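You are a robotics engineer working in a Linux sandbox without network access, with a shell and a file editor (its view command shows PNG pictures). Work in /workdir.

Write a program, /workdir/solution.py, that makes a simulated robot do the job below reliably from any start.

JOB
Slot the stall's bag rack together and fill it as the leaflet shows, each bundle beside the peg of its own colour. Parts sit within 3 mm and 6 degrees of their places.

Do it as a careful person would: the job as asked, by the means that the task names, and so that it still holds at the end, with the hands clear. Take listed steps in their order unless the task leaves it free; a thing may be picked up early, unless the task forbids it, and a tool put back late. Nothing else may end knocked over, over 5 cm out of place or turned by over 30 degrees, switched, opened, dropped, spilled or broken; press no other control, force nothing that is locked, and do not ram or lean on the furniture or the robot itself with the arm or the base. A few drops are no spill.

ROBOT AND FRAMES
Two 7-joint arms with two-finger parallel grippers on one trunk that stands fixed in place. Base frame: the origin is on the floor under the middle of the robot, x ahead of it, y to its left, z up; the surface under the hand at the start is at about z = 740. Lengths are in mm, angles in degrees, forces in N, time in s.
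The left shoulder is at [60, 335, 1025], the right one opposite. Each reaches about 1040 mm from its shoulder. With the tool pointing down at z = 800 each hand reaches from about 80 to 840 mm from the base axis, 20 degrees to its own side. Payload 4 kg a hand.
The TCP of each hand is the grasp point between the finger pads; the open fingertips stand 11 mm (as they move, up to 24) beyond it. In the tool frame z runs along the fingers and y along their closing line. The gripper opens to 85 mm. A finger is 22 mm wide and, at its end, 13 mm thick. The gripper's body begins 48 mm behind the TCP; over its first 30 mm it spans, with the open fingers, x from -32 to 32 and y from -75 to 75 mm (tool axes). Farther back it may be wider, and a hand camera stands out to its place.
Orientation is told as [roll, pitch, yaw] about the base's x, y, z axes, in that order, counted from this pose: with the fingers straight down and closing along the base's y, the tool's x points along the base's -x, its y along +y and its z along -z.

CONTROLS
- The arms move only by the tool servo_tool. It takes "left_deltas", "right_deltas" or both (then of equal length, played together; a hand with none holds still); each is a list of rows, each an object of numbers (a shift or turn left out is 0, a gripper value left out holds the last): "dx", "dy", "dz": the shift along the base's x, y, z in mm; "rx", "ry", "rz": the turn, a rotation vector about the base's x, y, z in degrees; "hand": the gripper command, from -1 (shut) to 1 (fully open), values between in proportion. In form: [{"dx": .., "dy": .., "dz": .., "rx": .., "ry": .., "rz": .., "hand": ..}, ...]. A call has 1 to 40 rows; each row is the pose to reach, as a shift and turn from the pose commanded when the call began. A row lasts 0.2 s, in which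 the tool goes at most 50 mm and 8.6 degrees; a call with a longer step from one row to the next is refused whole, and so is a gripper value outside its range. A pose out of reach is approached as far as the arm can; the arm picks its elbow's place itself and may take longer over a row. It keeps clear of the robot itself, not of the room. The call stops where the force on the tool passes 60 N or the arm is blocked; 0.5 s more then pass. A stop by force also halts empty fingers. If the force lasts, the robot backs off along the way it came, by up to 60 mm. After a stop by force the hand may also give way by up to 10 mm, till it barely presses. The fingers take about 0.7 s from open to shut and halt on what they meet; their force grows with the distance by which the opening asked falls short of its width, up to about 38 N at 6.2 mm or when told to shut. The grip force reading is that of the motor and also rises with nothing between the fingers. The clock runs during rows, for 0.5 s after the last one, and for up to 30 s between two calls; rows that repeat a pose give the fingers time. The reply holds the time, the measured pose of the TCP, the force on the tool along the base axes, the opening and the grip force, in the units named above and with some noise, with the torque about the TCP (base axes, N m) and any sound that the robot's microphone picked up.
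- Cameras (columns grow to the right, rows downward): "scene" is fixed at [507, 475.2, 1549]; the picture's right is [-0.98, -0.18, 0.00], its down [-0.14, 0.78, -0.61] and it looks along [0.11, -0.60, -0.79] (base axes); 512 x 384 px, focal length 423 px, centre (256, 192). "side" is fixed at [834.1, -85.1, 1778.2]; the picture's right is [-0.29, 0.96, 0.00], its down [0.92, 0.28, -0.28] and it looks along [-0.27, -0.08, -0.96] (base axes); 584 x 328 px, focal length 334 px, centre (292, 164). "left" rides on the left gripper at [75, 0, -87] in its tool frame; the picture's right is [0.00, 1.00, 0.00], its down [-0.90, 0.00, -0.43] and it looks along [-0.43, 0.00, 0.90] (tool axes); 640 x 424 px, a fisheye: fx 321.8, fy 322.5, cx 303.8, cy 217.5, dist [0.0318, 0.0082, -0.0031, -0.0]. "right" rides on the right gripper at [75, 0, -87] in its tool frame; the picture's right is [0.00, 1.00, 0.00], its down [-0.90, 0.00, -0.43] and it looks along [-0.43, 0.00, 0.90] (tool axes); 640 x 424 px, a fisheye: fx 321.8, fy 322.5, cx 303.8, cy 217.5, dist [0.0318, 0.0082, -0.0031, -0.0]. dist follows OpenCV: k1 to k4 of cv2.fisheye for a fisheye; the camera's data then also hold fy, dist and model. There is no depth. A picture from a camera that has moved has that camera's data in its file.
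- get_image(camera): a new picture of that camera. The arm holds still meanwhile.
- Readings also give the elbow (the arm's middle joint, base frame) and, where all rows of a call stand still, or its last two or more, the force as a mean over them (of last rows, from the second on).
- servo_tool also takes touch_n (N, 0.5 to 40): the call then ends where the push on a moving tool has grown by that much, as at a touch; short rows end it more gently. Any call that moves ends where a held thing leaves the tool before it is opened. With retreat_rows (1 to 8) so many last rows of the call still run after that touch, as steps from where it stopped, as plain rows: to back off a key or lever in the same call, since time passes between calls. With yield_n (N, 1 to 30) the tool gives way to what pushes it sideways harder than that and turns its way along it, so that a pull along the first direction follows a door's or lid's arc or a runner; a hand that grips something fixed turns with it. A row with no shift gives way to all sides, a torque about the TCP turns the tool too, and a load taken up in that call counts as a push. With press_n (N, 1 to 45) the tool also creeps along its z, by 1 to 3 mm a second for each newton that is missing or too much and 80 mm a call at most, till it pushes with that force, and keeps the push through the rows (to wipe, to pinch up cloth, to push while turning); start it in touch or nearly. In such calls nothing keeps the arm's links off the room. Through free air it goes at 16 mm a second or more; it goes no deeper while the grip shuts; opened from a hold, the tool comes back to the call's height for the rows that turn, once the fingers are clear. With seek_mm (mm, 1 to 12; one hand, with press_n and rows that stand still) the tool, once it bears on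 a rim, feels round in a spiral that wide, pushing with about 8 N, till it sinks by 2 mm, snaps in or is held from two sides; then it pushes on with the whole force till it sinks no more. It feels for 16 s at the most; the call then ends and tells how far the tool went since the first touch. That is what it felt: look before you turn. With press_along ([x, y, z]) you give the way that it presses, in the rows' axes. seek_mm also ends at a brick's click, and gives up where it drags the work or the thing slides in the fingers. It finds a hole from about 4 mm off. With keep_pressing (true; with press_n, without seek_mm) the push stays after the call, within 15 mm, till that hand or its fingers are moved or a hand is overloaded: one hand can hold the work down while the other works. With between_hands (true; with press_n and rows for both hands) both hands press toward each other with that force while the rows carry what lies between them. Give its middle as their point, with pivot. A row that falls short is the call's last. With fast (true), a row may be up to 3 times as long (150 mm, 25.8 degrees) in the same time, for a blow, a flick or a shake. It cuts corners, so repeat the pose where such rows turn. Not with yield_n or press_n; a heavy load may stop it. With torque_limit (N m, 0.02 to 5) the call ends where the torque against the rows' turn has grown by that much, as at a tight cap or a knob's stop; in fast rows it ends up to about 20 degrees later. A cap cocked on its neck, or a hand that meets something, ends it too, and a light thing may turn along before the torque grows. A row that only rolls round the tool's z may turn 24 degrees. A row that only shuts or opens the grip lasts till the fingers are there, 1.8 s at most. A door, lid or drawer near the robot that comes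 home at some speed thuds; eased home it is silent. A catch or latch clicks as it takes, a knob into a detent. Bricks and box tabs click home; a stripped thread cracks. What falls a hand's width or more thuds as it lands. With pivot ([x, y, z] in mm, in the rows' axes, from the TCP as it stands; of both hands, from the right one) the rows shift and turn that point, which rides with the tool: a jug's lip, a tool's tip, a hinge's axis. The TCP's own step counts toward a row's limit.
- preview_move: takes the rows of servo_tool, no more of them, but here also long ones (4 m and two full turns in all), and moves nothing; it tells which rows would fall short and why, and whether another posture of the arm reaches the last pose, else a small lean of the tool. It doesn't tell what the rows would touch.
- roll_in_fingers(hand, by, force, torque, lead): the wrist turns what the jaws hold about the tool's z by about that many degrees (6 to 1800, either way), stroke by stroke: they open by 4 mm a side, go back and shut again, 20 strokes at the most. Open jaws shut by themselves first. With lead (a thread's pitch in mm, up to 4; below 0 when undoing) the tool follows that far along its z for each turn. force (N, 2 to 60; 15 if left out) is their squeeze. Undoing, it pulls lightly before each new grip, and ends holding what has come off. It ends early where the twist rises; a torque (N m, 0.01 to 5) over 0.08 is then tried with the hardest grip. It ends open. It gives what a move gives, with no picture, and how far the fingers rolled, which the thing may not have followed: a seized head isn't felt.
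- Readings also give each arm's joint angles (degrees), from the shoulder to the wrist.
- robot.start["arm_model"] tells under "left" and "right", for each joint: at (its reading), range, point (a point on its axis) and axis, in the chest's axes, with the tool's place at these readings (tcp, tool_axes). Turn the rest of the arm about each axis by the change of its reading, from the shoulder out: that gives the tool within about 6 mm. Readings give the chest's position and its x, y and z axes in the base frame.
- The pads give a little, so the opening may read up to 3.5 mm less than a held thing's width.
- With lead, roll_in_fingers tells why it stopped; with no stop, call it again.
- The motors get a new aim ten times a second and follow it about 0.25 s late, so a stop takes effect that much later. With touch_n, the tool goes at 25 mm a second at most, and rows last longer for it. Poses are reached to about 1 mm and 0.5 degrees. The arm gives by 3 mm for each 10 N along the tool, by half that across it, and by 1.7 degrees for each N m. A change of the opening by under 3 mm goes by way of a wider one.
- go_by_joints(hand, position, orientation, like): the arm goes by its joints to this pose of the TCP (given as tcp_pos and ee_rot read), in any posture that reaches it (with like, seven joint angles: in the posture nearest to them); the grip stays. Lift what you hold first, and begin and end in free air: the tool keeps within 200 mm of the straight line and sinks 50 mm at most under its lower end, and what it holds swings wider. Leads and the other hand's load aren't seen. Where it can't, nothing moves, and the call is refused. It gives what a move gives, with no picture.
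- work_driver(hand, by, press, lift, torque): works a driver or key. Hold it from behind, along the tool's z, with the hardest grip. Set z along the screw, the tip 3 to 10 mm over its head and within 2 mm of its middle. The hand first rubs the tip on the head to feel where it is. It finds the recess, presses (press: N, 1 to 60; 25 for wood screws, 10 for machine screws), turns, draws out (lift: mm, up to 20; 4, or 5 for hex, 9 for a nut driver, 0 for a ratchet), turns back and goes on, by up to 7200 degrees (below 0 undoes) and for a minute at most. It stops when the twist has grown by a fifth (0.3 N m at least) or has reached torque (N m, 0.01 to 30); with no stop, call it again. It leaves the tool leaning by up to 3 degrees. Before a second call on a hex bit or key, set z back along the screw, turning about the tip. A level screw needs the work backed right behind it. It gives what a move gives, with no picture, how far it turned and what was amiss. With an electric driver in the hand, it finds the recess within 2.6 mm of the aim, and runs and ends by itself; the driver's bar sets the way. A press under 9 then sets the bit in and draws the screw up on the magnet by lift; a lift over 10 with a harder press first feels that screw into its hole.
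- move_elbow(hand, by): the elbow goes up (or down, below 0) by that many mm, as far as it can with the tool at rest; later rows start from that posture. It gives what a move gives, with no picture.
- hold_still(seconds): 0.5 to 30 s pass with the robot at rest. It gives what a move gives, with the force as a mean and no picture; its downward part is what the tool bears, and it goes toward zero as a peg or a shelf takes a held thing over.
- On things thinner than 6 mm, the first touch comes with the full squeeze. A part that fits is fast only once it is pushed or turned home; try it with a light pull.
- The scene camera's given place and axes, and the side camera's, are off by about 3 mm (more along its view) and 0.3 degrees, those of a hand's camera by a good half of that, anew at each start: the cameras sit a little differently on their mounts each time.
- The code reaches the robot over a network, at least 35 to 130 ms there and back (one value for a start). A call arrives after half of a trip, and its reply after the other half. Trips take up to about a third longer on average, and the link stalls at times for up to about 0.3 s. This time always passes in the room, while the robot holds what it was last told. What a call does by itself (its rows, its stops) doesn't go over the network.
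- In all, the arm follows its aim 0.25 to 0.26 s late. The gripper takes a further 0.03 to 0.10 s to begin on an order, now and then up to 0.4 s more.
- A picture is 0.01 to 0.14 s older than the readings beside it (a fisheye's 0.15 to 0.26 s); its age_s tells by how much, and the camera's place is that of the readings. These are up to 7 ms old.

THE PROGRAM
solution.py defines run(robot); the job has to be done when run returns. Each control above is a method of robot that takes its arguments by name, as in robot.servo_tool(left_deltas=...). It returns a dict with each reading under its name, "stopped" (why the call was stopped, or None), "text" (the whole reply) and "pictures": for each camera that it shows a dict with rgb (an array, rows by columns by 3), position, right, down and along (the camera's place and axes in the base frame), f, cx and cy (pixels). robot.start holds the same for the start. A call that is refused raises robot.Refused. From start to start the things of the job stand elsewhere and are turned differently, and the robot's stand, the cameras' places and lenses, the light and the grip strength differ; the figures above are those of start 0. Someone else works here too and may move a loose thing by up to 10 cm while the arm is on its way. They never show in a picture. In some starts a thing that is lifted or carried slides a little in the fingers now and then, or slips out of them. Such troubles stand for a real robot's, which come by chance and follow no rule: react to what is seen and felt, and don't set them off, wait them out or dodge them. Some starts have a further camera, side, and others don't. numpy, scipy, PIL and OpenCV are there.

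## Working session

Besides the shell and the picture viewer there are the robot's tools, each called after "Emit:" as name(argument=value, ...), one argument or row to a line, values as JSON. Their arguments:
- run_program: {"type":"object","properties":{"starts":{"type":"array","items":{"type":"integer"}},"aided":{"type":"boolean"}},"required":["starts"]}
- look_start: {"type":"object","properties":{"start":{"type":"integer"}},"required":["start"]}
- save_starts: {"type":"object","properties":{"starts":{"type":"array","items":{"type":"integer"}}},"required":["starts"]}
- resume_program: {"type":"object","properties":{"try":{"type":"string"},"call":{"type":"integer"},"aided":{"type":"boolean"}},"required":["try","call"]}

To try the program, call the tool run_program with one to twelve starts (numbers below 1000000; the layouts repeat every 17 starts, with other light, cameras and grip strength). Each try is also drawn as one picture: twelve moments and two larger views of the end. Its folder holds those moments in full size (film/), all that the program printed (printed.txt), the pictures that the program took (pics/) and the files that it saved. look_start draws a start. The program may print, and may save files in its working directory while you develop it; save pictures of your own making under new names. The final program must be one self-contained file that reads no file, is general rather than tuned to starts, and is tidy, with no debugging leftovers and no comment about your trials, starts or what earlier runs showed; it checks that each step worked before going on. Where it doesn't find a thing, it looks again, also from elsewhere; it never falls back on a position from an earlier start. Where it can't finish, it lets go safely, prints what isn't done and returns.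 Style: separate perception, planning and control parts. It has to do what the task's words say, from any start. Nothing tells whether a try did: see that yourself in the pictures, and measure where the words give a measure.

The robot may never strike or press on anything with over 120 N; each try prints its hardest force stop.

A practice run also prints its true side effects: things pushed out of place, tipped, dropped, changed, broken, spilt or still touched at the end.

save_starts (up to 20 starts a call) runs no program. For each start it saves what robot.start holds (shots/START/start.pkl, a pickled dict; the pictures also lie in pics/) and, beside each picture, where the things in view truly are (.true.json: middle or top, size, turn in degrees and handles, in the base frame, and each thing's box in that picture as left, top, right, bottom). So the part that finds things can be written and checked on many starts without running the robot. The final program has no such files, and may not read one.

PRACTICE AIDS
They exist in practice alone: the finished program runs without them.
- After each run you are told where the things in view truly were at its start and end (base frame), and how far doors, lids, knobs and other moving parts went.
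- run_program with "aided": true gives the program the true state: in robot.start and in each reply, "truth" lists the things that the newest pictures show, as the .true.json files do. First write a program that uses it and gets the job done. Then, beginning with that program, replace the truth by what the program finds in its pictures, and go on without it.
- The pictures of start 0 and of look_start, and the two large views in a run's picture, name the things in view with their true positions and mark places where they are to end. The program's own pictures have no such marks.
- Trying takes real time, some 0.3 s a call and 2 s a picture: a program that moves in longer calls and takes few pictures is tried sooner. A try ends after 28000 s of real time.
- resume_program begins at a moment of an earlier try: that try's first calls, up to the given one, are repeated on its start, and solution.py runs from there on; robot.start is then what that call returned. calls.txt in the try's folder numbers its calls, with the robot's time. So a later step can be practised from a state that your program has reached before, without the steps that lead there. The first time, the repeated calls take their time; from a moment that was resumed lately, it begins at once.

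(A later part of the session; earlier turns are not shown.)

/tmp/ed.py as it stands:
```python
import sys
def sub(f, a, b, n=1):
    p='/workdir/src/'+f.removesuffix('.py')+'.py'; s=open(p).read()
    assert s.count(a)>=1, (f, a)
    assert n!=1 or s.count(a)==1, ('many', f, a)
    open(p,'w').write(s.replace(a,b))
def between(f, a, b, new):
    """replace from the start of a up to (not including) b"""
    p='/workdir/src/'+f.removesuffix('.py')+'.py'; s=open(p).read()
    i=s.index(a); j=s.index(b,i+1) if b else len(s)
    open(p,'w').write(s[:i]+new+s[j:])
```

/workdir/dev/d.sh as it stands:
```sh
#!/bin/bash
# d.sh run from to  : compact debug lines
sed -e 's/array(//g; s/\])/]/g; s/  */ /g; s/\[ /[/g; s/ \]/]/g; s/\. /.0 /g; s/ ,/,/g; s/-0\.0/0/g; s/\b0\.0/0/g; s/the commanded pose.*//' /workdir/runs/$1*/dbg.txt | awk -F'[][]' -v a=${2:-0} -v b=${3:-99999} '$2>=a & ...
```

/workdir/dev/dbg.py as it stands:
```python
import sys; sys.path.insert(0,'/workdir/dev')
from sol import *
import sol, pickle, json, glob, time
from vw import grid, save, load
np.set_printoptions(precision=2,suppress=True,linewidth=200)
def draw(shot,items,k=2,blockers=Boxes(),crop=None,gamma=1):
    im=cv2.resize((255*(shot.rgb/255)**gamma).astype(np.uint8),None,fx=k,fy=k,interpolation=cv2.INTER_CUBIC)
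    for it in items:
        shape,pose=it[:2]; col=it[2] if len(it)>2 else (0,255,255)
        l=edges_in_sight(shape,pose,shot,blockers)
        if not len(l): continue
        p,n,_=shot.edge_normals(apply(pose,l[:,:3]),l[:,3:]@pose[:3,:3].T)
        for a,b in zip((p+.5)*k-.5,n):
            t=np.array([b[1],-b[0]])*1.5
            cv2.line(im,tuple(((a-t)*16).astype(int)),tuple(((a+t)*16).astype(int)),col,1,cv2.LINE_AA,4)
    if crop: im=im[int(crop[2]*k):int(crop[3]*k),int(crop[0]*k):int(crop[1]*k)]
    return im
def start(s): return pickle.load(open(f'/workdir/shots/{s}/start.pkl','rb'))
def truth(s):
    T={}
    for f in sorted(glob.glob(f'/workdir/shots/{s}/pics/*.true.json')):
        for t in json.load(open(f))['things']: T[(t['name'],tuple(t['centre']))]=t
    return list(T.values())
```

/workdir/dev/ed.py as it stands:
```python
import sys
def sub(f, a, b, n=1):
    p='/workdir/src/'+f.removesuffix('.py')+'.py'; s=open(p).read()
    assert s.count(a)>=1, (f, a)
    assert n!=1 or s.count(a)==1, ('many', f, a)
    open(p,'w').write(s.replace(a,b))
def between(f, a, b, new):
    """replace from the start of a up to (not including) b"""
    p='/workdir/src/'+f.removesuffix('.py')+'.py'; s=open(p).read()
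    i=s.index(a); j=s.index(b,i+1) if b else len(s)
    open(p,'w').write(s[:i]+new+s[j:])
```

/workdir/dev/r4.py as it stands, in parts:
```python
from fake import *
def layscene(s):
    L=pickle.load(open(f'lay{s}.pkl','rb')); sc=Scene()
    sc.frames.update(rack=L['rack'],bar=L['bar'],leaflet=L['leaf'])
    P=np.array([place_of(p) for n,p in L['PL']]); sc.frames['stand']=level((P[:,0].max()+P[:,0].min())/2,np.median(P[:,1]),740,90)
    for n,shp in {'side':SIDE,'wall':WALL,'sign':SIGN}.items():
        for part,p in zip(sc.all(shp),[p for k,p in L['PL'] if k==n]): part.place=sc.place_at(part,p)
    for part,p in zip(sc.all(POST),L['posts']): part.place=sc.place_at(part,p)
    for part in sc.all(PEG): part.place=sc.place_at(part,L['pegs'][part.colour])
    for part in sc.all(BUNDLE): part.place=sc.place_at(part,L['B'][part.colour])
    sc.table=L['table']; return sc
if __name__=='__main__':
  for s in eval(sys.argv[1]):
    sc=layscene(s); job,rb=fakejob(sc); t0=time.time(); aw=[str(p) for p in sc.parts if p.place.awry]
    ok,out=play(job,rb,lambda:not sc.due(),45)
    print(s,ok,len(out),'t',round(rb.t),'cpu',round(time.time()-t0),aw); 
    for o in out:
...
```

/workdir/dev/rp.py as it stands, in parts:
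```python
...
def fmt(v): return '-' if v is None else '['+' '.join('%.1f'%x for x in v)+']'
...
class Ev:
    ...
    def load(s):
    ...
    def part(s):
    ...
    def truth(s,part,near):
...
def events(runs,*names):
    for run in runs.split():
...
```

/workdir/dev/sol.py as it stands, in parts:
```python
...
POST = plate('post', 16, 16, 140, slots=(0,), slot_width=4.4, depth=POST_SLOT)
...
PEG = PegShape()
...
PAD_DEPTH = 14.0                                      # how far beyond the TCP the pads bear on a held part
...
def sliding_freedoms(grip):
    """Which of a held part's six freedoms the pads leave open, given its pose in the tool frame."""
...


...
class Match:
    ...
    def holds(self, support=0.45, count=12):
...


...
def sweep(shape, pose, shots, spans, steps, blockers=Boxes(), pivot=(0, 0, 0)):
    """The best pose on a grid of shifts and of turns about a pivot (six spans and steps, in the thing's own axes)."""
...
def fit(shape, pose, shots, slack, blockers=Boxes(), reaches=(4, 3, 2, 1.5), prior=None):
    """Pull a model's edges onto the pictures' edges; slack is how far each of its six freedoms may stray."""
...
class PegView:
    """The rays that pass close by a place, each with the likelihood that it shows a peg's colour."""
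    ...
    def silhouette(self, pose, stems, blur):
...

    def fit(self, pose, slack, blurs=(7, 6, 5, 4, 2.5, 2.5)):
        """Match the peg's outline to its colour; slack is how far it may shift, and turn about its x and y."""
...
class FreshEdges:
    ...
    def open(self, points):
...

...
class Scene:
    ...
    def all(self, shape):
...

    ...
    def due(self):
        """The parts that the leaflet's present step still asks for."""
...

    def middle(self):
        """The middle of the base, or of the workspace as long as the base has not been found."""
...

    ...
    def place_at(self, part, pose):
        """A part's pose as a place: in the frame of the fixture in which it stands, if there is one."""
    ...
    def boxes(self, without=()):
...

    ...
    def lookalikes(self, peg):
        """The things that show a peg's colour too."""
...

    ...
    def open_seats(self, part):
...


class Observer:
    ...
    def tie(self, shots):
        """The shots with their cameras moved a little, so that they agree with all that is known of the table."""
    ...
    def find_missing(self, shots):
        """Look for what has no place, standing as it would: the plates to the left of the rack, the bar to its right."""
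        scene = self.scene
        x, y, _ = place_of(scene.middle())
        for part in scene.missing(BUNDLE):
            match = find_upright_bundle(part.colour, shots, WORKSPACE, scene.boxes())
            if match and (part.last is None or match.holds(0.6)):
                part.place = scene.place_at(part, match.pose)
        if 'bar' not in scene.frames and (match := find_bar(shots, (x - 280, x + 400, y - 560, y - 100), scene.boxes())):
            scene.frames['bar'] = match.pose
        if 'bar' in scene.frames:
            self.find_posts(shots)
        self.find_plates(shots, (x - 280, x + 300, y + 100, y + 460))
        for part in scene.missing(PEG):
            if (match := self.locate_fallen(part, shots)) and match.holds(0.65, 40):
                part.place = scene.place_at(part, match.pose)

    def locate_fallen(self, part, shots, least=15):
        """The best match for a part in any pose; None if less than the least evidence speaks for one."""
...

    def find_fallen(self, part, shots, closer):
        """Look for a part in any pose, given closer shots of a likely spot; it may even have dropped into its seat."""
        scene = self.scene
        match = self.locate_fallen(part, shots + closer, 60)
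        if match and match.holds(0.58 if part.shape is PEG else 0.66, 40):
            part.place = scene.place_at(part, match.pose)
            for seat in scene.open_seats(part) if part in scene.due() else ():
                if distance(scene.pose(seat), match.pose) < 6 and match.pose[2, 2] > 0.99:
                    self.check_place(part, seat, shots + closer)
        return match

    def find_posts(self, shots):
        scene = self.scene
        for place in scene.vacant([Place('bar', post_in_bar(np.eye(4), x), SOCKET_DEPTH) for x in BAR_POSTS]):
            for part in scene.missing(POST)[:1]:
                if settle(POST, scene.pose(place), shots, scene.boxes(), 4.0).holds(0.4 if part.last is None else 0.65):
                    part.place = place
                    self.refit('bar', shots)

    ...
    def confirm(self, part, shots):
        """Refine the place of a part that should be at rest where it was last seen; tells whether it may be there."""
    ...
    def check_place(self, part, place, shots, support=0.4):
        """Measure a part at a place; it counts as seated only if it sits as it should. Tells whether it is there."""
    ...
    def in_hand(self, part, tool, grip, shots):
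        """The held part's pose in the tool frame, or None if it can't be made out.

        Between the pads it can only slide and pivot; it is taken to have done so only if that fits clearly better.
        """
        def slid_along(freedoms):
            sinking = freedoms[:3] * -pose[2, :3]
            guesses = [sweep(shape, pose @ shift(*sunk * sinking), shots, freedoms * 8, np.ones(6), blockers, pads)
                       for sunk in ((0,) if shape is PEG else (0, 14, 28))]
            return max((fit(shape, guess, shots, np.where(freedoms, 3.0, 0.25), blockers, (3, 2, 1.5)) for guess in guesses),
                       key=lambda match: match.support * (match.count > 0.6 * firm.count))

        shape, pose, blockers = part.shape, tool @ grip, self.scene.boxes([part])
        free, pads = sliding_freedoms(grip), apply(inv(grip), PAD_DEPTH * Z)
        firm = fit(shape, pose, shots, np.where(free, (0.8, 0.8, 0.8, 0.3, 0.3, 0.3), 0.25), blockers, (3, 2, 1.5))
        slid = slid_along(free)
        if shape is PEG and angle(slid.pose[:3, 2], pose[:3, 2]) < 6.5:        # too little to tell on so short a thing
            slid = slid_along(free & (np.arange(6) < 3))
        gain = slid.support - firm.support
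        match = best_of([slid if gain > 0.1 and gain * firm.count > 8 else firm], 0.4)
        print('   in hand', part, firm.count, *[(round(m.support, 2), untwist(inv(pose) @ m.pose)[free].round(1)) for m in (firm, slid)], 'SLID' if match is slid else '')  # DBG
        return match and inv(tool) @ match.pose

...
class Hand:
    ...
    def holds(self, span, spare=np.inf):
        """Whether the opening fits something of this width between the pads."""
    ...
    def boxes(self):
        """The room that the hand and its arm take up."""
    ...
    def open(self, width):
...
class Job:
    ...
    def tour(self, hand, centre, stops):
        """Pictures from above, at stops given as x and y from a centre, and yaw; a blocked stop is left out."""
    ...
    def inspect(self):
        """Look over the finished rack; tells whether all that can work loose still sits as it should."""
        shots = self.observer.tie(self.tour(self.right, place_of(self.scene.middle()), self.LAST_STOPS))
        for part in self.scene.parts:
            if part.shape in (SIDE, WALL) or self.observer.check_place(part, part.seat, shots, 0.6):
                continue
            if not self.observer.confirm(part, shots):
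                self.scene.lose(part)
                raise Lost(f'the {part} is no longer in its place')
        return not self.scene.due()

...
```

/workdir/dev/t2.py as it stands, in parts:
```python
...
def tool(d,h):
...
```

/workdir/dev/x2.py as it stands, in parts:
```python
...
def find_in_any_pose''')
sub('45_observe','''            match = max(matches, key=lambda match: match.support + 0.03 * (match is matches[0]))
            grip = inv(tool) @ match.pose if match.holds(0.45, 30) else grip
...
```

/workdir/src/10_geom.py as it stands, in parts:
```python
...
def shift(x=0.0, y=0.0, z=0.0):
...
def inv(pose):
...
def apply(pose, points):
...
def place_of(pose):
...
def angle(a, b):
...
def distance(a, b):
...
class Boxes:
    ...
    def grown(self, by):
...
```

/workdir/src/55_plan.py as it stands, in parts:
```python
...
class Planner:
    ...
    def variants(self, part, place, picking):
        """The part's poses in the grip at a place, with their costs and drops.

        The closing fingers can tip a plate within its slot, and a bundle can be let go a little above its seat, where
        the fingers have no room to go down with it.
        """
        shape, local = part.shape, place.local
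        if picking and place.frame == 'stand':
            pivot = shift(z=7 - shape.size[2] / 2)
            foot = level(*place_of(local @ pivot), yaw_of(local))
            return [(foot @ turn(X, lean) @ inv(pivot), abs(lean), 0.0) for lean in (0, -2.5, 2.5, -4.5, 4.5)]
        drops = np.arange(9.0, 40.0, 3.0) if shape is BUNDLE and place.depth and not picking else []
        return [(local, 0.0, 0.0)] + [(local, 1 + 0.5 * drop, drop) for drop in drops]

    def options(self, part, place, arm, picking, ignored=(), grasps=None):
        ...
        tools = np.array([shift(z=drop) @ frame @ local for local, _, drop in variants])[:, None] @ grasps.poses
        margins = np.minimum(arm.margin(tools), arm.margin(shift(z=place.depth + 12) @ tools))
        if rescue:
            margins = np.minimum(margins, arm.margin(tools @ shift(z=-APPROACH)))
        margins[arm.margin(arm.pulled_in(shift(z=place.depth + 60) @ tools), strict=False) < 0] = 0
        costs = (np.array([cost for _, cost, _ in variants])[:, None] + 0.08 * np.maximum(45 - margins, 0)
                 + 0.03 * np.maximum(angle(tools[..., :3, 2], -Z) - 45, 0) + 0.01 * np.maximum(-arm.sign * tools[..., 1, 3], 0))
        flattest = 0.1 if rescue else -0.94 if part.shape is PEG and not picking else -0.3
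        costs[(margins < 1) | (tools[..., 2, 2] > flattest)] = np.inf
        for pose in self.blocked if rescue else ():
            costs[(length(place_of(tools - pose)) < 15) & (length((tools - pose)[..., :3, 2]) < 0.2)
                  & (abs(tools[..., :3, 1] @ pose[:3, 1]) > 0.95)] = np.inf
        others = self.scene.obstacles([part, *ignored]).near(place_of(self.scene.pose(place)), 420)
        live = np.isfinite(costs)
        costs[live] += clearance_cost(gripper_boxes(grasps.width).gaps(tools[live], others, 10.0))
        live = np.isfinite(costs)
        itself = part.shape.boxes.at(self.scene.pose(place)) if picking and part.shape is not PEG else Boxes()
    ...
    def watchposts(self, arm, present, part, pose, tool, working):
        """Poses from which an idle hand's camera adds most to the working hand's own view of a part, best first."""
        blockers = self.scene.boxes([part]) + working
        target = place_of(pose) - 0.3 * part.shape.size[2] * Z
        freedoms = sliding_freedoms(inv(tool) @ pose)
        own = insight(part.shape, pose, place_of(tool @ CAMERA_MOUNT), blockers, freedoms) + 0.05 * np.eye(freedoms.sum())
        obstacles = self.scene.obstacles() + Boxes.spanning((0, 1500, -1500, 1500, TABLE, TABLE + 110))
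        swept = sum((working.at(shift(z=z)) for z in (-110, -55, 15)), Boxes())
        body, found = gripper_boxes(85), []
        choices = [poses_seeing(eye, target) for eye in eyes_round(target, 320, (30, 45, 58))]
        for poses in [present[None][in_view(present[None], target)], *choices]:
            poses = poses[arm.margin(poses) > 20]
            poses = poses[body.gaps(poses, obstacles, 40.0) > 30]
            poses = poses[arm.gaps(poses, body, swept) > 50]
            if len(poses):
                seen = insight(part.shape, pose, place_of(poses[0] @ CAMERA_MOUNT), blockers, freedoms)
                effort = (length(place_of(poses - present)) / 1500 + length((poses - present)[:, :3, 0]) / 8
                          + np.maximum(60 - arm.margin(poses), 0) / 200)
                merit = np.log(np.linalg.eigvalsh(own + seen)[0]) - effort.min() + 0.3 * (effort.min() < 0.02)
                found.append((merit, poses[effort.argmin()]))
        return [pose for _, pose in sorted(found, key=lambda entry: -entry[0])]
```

```bash
cd /workdir/dev; export OMP_NUM_THREADS=1; python3 - <<'E'
from ed import *
between('45_observe','        def slid_along(freedoms):','        gain = slid.support','''        def slid_near(offsets, freedoms):
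            guesses = [sweep(shape, pose @ shift(*offset), shots, freedoms * 8, np.ones(6), blockers, pads) for offset in offsets]
            return max((fit(shape, guess, shots, np.where(freedoms, 3.0, 0.25), blockers, (3, 2, 1.5)) for guess in guesses),
                       key=lambda match: match.support * (match.count > 0.6 * firm.count))

        shape, pose, blockers = part.shape, tool @ grip, self.scene.boxes([part])
        free, pads = sliding_freedoms(grip), apply(inv(grip), PAD_DEPTH * Z)
        firm = fit(shape, pose, shots, np.where(free, (0.8, 0.8, 0.8, 0.3, 0.3, 0.3), 0.25), blockers, (3, 2, 1.5))
        slid = slid_near(np.outer((0,) if shape is PEG else (0, 14, 28), free[:3] * -pose[2, :3]), free)
        if shape is PEG and angle(slid.pose[:3, 2], pose[:3, 2]) < 6.5:        # too little to tell on so short a thing
            slid = slid_near([0 * X], free & (np.arange(6) < 3))
        elif shape not in (PEG, POST) and slid.support < 0.65:
            far = slid_near(np.outer((-30, -16, 16, 30), X * free[0]), free)
            slid = far if far.support > slid.support + 0.15 and far.count > 0.8 * firm.count else slid
''')
sub('45_observe','''        blockers = self.scene.boxes([part])
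        return any(len(''','''        blockers = self.scene.boxes([part])
        if part.shape is PEG:
            view = PegView(part.colour, place_of(pose), shots, blockers.grown(1.0), self.scene.lookalikes(part))
            return view.silhouette(pose, False, 1.0).sum() > 40
        return any(len(''')
sub('70_job','''        shots = self.observer.tie(self.tour(self.right, place_of(self.scene.middle()), self.LAST_STOPS))
''','''        hand = self.left if self.scene.frames['rack'][1, 0] > 0 else self.right          # the one on the pegs' side
        stops = np.multiply(self.LAST_STOPS, (1, -hand.arm.sign, -hand.arm.sign))
        shots = self.observer.tie(self.tour(hand, place_of(self.scene.middle()), stops))
''')
sub('45_observe','''            if (match := self.locate_fallen(part, shots)) and match.holds(0.65, 40):
                part.place = scene.place_at(part, match.pose)
''','''            if (match := self.locate_fallen(part, shots)) and match.holds(0.65, 40):
                self.note(part, match.pose, shots)
''')
between('45_observe','    def find_fallen(self','    def find_posts','''    def find_fallen(self, part, shots, closer):
        """Look for a part in any pose, given closer shots of a likely spot."""
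        match = self.locate_fallen(part, shots + closer, 60)
        if match and match.holds(0.58 if part.shape is PEG else 0.66, 40):
            self.note(part, match.pose, shots + closer)

    def note(self, part, pose, shots):
        """Give a part that has been found its place; it may even have dropped into its seat."""
        scene = self.scene
        part.place = scene.place_at(part, pose)
        for seat in scene.open_seats(part) if part in scene.due() else ():
            if distance(scene.pose(seat), pose) < 6 and (pose[2, 2] > 0.99 or part.shape is PEG):
                self.check_place(part, seat, shots, 0.6)

''')
sub('55_plan','''        costs[(margins < 1) |''','''        costs += np.outer([drop > 0 for _, _, drop in variants], 0.45 * abs(apply(grasps.poses, [PAD_DEPTH * Z])[:, 0, 0]))
        costs[(margins < 1) |''')
sub('55_plan','''        the fingers have no room to go down with it.
''','''        the fingers have no room to go down with it; it then falls straight only if it was held near its middle.
''')
E
grep -n "flattest" ../src/55_plan.py; grep -n "def apply" -A6 ../src/10_geom.py; grep -n "self.sign" ../src/50_reach.py | head -2
cd ..; python3 dev/build.py dev/wrap.py; cd dev
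cat > c11.py <<'E'
from rp import *
import re
out=[]; sol.print=lambda *a,**k:out.append(a)
for run in sys.argv[1].split():
  old={}
  for l in open(glob.glob(f'/workdir/runs/{run}*')[0]+'/dbg.txt'):
    m=re.match(r'\[(\d+)\]\s+in hand .*?\(([\d.]+), .*\) \(([\d.]+), ',l)
    if m: old[int(m[1])]=float(m[3])
  for ev in events(run,'in_hand'):
    if ev.part().shape in (PEG,POST) or old.get(ev.i,1)>=0.65: continue
    sc,ob,(p,tool,grip,shots)=ev.load(); t0=time.time(); g=ob.in_hand(p,tool,grip,shots); t=ev.truth(p,place_of(tool@grip))
    if out[-1][4][0]>old[ev.i]+0.1: print(run,ev.i,p,old[ev.i],out[-1][3:],t and fmt(apply(inv(tool@grip),t['centre'])),flush=True)
  print(run,'done',sum(v<.65 for v in old.values()),flush=True)
E
(timeout 500 python3 c11.py "020_start109 020_start112 020_start106 018_start68" > /tmp/c11.txt 2>&1 &); timeout 500 python3 c11.py "020_start118 020_start116 020_start114 018_start70"; cat /tmp/c11.txt
```

```text
304:        flattest = 0.1 if rescue else -0.94 if part.shape is PEG and not picking else -0.3
306:        costs[(margins < 1) | (tools[..., 2, 2] > flattest)] = np.inf
37:def apply(pose, points):
38-    return np.asarray(points, float) @ np.swapaxes(pose[..., :3, :3], -1, -2) + (
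39-        pose[:3, 3] if pose.ndim == 2 else pose[..., None, :3, 3])
40-
41-
42-def place_of(pose):
43-    return pose[..., :3, 3]
11:        self.side, self.sign = side, 1.0 if side == 'left' else -1.0
38:                       self.sign * wrist[..., 1] + 130]
020_start118 382 wall 0.5 ((0.5, array([0. , 0.7, 0.1])), (0.84, array([16.4,  0.8,  0.1])), 'SLID') [16.1 0.8 0.2]
020_start118 385 wall 0.55 ((0.52, array([-0.6, -0. ,  0.1])), (0.83, array([16.4, -0. ,  0.1])), 'SLID') [16.3 0.2 -0.1]
020_start118 393 wall 0.52 ((0.31, array([-0.2,  0.1,  0. ])), (0.85, array([18.1,  5.5, -5.2])), 'SLID') [18.2 -0.6 5.6]
020_start118 396 wall 0.49 ((0.48, array([ 0. , -0.3, -0. ])), (0.82, array([18.2, -0.1, -0.1])), 'SLID') [18.4 -0.3 -0.9]
020_start118 403 wall 0.44 ((0.24, array([ 0.2, -0.4, -0. ])), (0.83, array([20.1,  7.9, -9.2])), 'SLID') [20.3 1.0 7.3]
020_start118 406 wall 0.5 ((0.37, array([-0.1,  0.3, -0.1])), (0.78, array([18.2,  0.6, -0.4])), 'SLID') [18.6 0.4 0.5]
020_start118 409 wall 0.49 ((0.47, array([ 0.1, -0. ,  0.1])), (0.78, array([20.2, -0.2,  0.3])), 'SLID') [21.1 -0.2 -0.4]
020_start118 416 wall 0.4 ((0.28, array([-0.3, -0. ,  0. ])), (0.8, array([22. ,  8. , -9.3])), 'SLID') [22.4 -0.6 7.1]
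020_start118 419 wall 0.55 ((0.31, array([-0.2,  0.1,  0. ])), (0.82, array([22. ,  8.3, -9.4])), 'SLID') [23.0 -0.4 8.8]
020_start118 422 wall 0.5 ((0.48, array([ 0.1, -0.3, -0. ])), (0.81, array([14.1, -0.3,  0. ])), 'SLID') [14.5 0.0 -0.4]
020_start118 done 13
020_start116 done 3
020_start114 done 3
018_start70 done 3
020_start109 done 9
020_start112 done 10
```

```bash
cd /workdir/dev; export OMP_NUM_THREADS=1; cat /tmp/c11.txt; cat > c12.py <<'E'
from rp import *
for ev in events('020_start115','confirm','find_missing'):
    if ev.name=='confirm' and ev.i in (513,575) and ev.part().shape is PEG:
        sc,ob,(p,shots)=ev.load(); pose=sc.pose(p.place)
        view = PegView(p.colour, place_of(pose), shots, sc.boxes([p]).grown(1.0), sc.lookalikes(p)); print(ev.i,p,view.silhouette(pose,False,1.).sum().round(),ob.confirm(p,shots))
    if ev.name=='find_missing' and ev.i in (535,598,659):
        sc,ob,(shots,)=ev.load(); ob.find_missing(shots); print(ev.i,[(str(p),bool(p.seat)) for p in sc.all(PEG)])
for ev in events('020_start109 020_start112','check_place'):
    if ev.part().shape is PEG and len(ev.e['args'][2][1])==3:
        sc,ob,(p,seat,shots,_)=ev.load(); pose=sc.pose(p.place)
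        view = PegView(p.colour, place_of(pose), shots, sc.boxes([p]).grown(1.0), sc.lookalikes(p)); print(ev.i,p,view.silhouette(pose,False,1.).sum().round())
E
(timeout 500 python3 -u r4.py "[13,14,12]" all > /tmp/r4a.txt 2>&1 &) ; python3 c12.py; for r in 109 112 106 116 114; do echo == $r; W=150 ./d.sh 020_start$r | grep -E "sought|SLID|OFF|Setback|servo .*(force|blocked).*60|unwound|'table'" | grep -v missing | cut -c1-130; done
```

```text
020_start109 done 9
020_start112 done 10
020_start106 done 6
018_start68 done 0
   confirm red peg None
513 red peg 6.0 True
   confirm green peg None
513 green peg 17.0 True
   confirm orange peg None
513 orange peg 21.0 True
535 [('red peg', True), ('green peg', True), ('purple peg', True), ('orange peg', False)]
   confirm red peg None
575 red peg 12.0 True
   confirm green peg None
575 green peg 14.0 True
   confirm orange peg None
575 orange peg 21.0 True
   verify orange peg 0.8 94 [ 0.   0.4 -1.2 -0.  -0.4 -0. ]
598 [('red peg', True), ('green peg', True), ('purple peg', True), ('orange peg', True)]
   verify orange peg 0.94 86 [ 0.8 -1.   0.1 -0.5  0.5  0. ]
659 [('red peg', True), ('green peg', True), ('purple peg', True), ('orange peg', True)]
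568 red peg 196.0
568 green peg 198.0
568 purple peg 207.0
568 orange peg 260.0
677 red peg 201.0
677 green peg 199.0
677 purple peg 204.0
677 orange peg 227.0
== 109
[23] MOVE red bundle right pick ('table', [690.0, -480.0, 792.0], 0) pad [-40.0 0 32.] [0 0 -1.] 7 t 47.2
[117] sought -0.5 [-2.7 -0.5 -0.5]
[165] sought 0.4 [2.0 0 0.4]
[320] in hand green peg 66 (0.5, [0.5, 0.3, 0.]) (0.64, [1.7, -0.4, -0.]) SLID
[352] sought 0.2 [-0.4 1.5 0.2]
== 112
[47] MOVE red bundle left pick ('table', [520.0, 470.0, 792.0], 0) pad [0 0 32.] [0 0 -1.] 0 t 125.6
[59] in hand red bundle 153 (0.58, [0.1, 0.5, 0.]) (0.72, [0, 1.3, 0.4]) SLID
[70] MOVE orange bundle right pick ('table', [610.0, -420.0, 792.0], 0) pad [0 0 32.] [0 0 -1.] 0 t 172.8
[95] Setback: the red peg has moved
[114] in hand red peg 70 (0.49, [0.3, 0, 0.]) (0.64, [1.7, 1.0, 0.]) SLID
[132] sought -0.3 [-0.4 0.9 -0.3]
[261] sought 15.1 [-0.5 -6.2 15.1]
[262] sought -1.1 [-3.9 1.5 -1.1]
[344] sought -0.1 [-2.6 1.3 -0.1]
[366] in hand wall 78 (0.63, [-0.5, 0.2, 0.]) (0.77, [-5.0, 5.9, -2.2]) SLID
[375] sought 31.1 [-0.8 -0.4 31.1]
[376] sought 31.8 [-0.3 -0.9 31.8]
[380] in hand wall 83 (0.64, [0.1, -0.4, -0.1]) (0.82, [4.7, -2.2, -2.9]) SLID
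== 106
[23] MOVE red bundle right pick ('table', [730.0, -410.0, 792.0], 0) pad [0 0 32.] [0 0 -1.] 1 t 50.2
[60] in hand orange bundle 169 (0.66, [0.1, -0.2, 0.3]) (0.77, [0.6, 0, 0.8]) SLID
[71] MOVE orange bundle left pick ('table', [580.0, 470.0, 792.0], 0) pad [0 0 32.] [0 0 -1.] 0 t 207.5
[153] Setback: the green peg had to be laid down
[212] sought 0.2 [-4.6 -0.4 0.2]
[237] in hand side 160 (0.56, [0, 0.3, 0.]) (0.72, [-0.4, -2.4, 0.4]) SLID
[282] sought 8.3 [1.9 8.5 8.3]
[283] sought -2.0 [2.3 1.7 -2.]
[440] sought -0.9 [-1.6 -2.6 -0.9]
[468] sought -0.5 [0.5 -1.6 -0.5]
[495] sought -2.3 [-3.4 -2.5 -2.3]
[520] sought -1.1 [-0.7 0.8 -1.1]
== 116
[93] Setback: the purple peg had to be laid down
[134] in hand purple peg 81 (0.26, [0, -0.9, 0.]) (0.57, [-1.3, -1.7, 7.2]) SLID
[156] Setback: the purple peg slipped out
[263] sought -0.6 [-0.2 -2.3 -0.6]
[265] in hand side 154 (0.61, [0, 0, 0.2]) (0.8, [-0.6, -1.4, 1.3]) SLID
[289] sought 2.2 [-1.8 -0.1 2.2]
[479] in hand orange peg 41 (0.76, [0, -0.1, -0.]) (0.96, [1.2, -1.2, -0.]) SLID
[525] in hand post 93 (0.66, [0.2, 0.5, -0.1]) (0.77, [0.2, -11.0, -0.4]) SLID
[529] Setback: the post slipped out
[566] FOUND post ([607., 40., 796.], [0.27, 0.67, 0.69], 'table', True, 70)
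[585] in hand post 154 (0.42, [-0.6, -0.2, -0.]) (0.78, [-4.9, -0.2, -2.4]) SLID
[686] Setback: the green bundle slipped out
== 114
[121] in hand red peg 25 (0.32, [-0.2, -0.2, 0.]) (0.81, [0.8, -2.9, -0.]) SLID
[126] sought -1.7 [1.5 -0.2 -1.7]
[171] in hand side 151 (0.62, [-0.1, 0.2, 0.]) (0.76, [1.5, 0.3, 0.1]) SLID
[174] sought -1.3 [-0.4 1.3 -1.3]
[218] sought -1.5 [-2.0 2.2 -1.5]
[270] sought -1.5 [-1.5 0.8 -1.5]
[377] sought -0.9 [-1.1 -1.7 -0.9]
[424] in hand post 124 (0.69, [0.2, -0.3, 0.]) (0.81, [-0.3, -1.7, -0.3]) SLID
[448] in hand post 114 (0.44, [-1.2, -0.1, -0.]) (0.8, [-2.7, -11.2, 0.2]) SLID
[485] sought 1.5 [-1.5 0.4 1.5]
[527] in hand green bundle 172 (0.77, [1.1, -2.1, -0.]) (0.89, [1.3, -3.0, 0.4]) SLID
[546] Setback: the purple bundle slipped out
```

```bash
cd /workdir; ps aux | grep -E "r4.py|python" | grep -v grep | head; tail -c 5000 /tmp/r4a.txt; ls -la solution.py; wc -l src/*.py
```

```text
agent     5091  0.0  0.0   7696  3224 ?        S    21:23   0:00 timeout 500 python3 -u r4.py [13,14,12] all
13 True 19 t 657 cpu 45 []
      side left w6 c6 pad[-24   0  23] z[ 0.  0. -1.] y[0. 1. 0.] lean 0 o30 -> rack[88.  0. 20.]
      side right w6 c18 pad[-23   0  26] z[ 0.3  0.  -0.9] y[0. 1. 0.] lean 20 o30 -> rack[-88.   0.  20.]
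      wall left w6 c9 pad[-22   0  24] z[ 0.2  0.  -1. ] y[0. 1. 0.] lean 10 o30 -> rack[  0. -96.  32.]
      wall left w6 c7 pad[-22   0  24] z[ 0.  0. -1.] y[0. 1. 0.] lean 0 o30 -> rack[  0. -48.  32.]
      wall left w6 c8 pad[-22   0  24] z[ 0.  0. -1.] y[0. 1. 0.] lean 0 o30 -> rack[ 0.  0. 32.]
      wall left w6 c8 pad[-22   0  24] z[ 0.  0. -1.] y[0. 1. 0.] lean 0 o30 -> rack[ 0. 48. 32.]
      wall left w6 c7 pad[-22   0   6] z[ 0.2  0.  -1. ] y[0. 1. 0.] lean 10 o30 -> rack[ 0. 96. 32.]
      green peg right w19 c5 pad[-4  0  4] z[ 0.1  0.  -1. ] y[0. 1. 0.] lean 5 o32 -> rack[122.  24.  10.]
      red peg right w19 c5 pad[-4  0  4] z[ 0.1  0.  -1. ] y[0. 1. 0.] lean 5 o32 -> rack[122.  72.  10.]
      orange peg right w19 c7 pad[4 0 4] z[-0.1  0.  -1. ] y[0. 1. 0.] lean 5 o32 -> rack[122. -72.  10.]
      post right w16 c0 pad[ 0  0 42] z[ 0.  0. -1.] y[-1.  0.  0.] lean 0 o36 -> table[ 590. -360.  810.]
      purple peg right w19 c5 pad[-4  0  4] z[ 0.1  0.  -1. ] y[0. 1. 0.] lean 5 o32 -> rack[122. -24.  10.]
      post right w16 c0 pad[ 0  0 42] z[ 0.  0. -1.] y[-1.  0.  0.] lean 0 o36 -> rack[-60. 132.  56.]
      post right w16 c0 pad[ 0  0 42] z[ 0.  0. -1.] y[0. 1. 0.] lean 0 o36 -> rack[ 60. 132.  56.]
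      sign left w4 c2 pad[-20   0   9] z[ 0.  0. -1.] y[0. 1. 0.] lean 0 o30 -> rack[  0. 132. 123.]
      red bundle right w34 c22 pad[ 0  0 38] z[ 0.  0. -1.] y[0. 1. 0.] lean 0 o46 -> rack[ 0. 72. 52.]
      green bundle right w34 c21 pad[ 0  0 32] z[ 0.  0. -1.] y[0. 1. 0.] lean 0 o68 -> rack[ 0. 24. 52.]
      purple bundle right w34 c19 pad[ 0  0 32] z[ 0.  0. -1.] y[0. 1. 0.] lean 0 o54 -> rack[  0. -24.  52.]
      orange bundle right w34 c19 pad[ 0  0 32] z[ 0.  0. -1.] y[0. 1. 0.] lean 0 o54 -> rack[  0. -72.  52.]
-rw-r--r-- 1 agent agent 157935 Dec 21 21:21 solution.py
    18 src/00_head.py
   155 src/10_geom.py
   200 src/20_shapes.py
   218 src/30_vision.py
   309 src/35_find.py
   169 src/37_fallen.py
   160 src/40_scene.py
   233 src/45_observe.py
   107 src/50_reach.py
   662 src/55_plan.py
   143 src/60_control.py
   457 src/70_job.py
  2831 total
```

```bash
cd /workdir; sleep 150; grep -E "True|False|bundle" /tmp/r4a.txt; ps aux | grep r4.py | grep -v grep | wc -l
```

```text
13 True 19 t 657 cpu 45 []
      red bundle right w34 c22 pad[ 0  0 38] z[ 0.  0. -1.] y[0. 1. 0.] lean 0 o46 -> rack[ 0. 72. 52.]
      green bundle right w34 c21 pad[ 0  0 32] z[ 0.  0. -1.] y[0. 1. 0.] lean 0 o68 -> rack[ 0. 24. 52.]
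      purple bundle right w34 c19 pad[ 0  0 32] z[ 0.  0. -1.] y[0. 1. 0.] lean 0 o54 -> rack[  0. -24.  52.]
      orange bundle right w34 c19 pad[ 0  0 32] z[ 0.  0. -1.] y[0. 1. 0.] lean 0 o54 -> rack[  0. -72.  52.]
14 True 26 t 866 cpu 134 []
      red bundle right w34 c22 pad[ 0  0 38] z[ 0.  0. -1.] y[0. 1. 0.] lean 0 o46 -> rack[ 0. 72. 52.]
      green bundle right w34 c19 pad[ 0  0 32] z[ 0.  0. -1.] y[0. 1. 0.] lean 0 o68 -> rack[ 0. 24. 52.]
      purple bundle right w34 c19 pad[ 0  0 32] z[ 0.  0. -1.] y[0. 1. 0.] lean 0 o68 -> rack[  0. -24.  52.]
      orange bundle right w34 c19 pad[ 0  0 32] z[ 0.  0. -1.] y[0. 1. 0.] lean 0 o54 -> rack[  0. -72.  52.]
2
```

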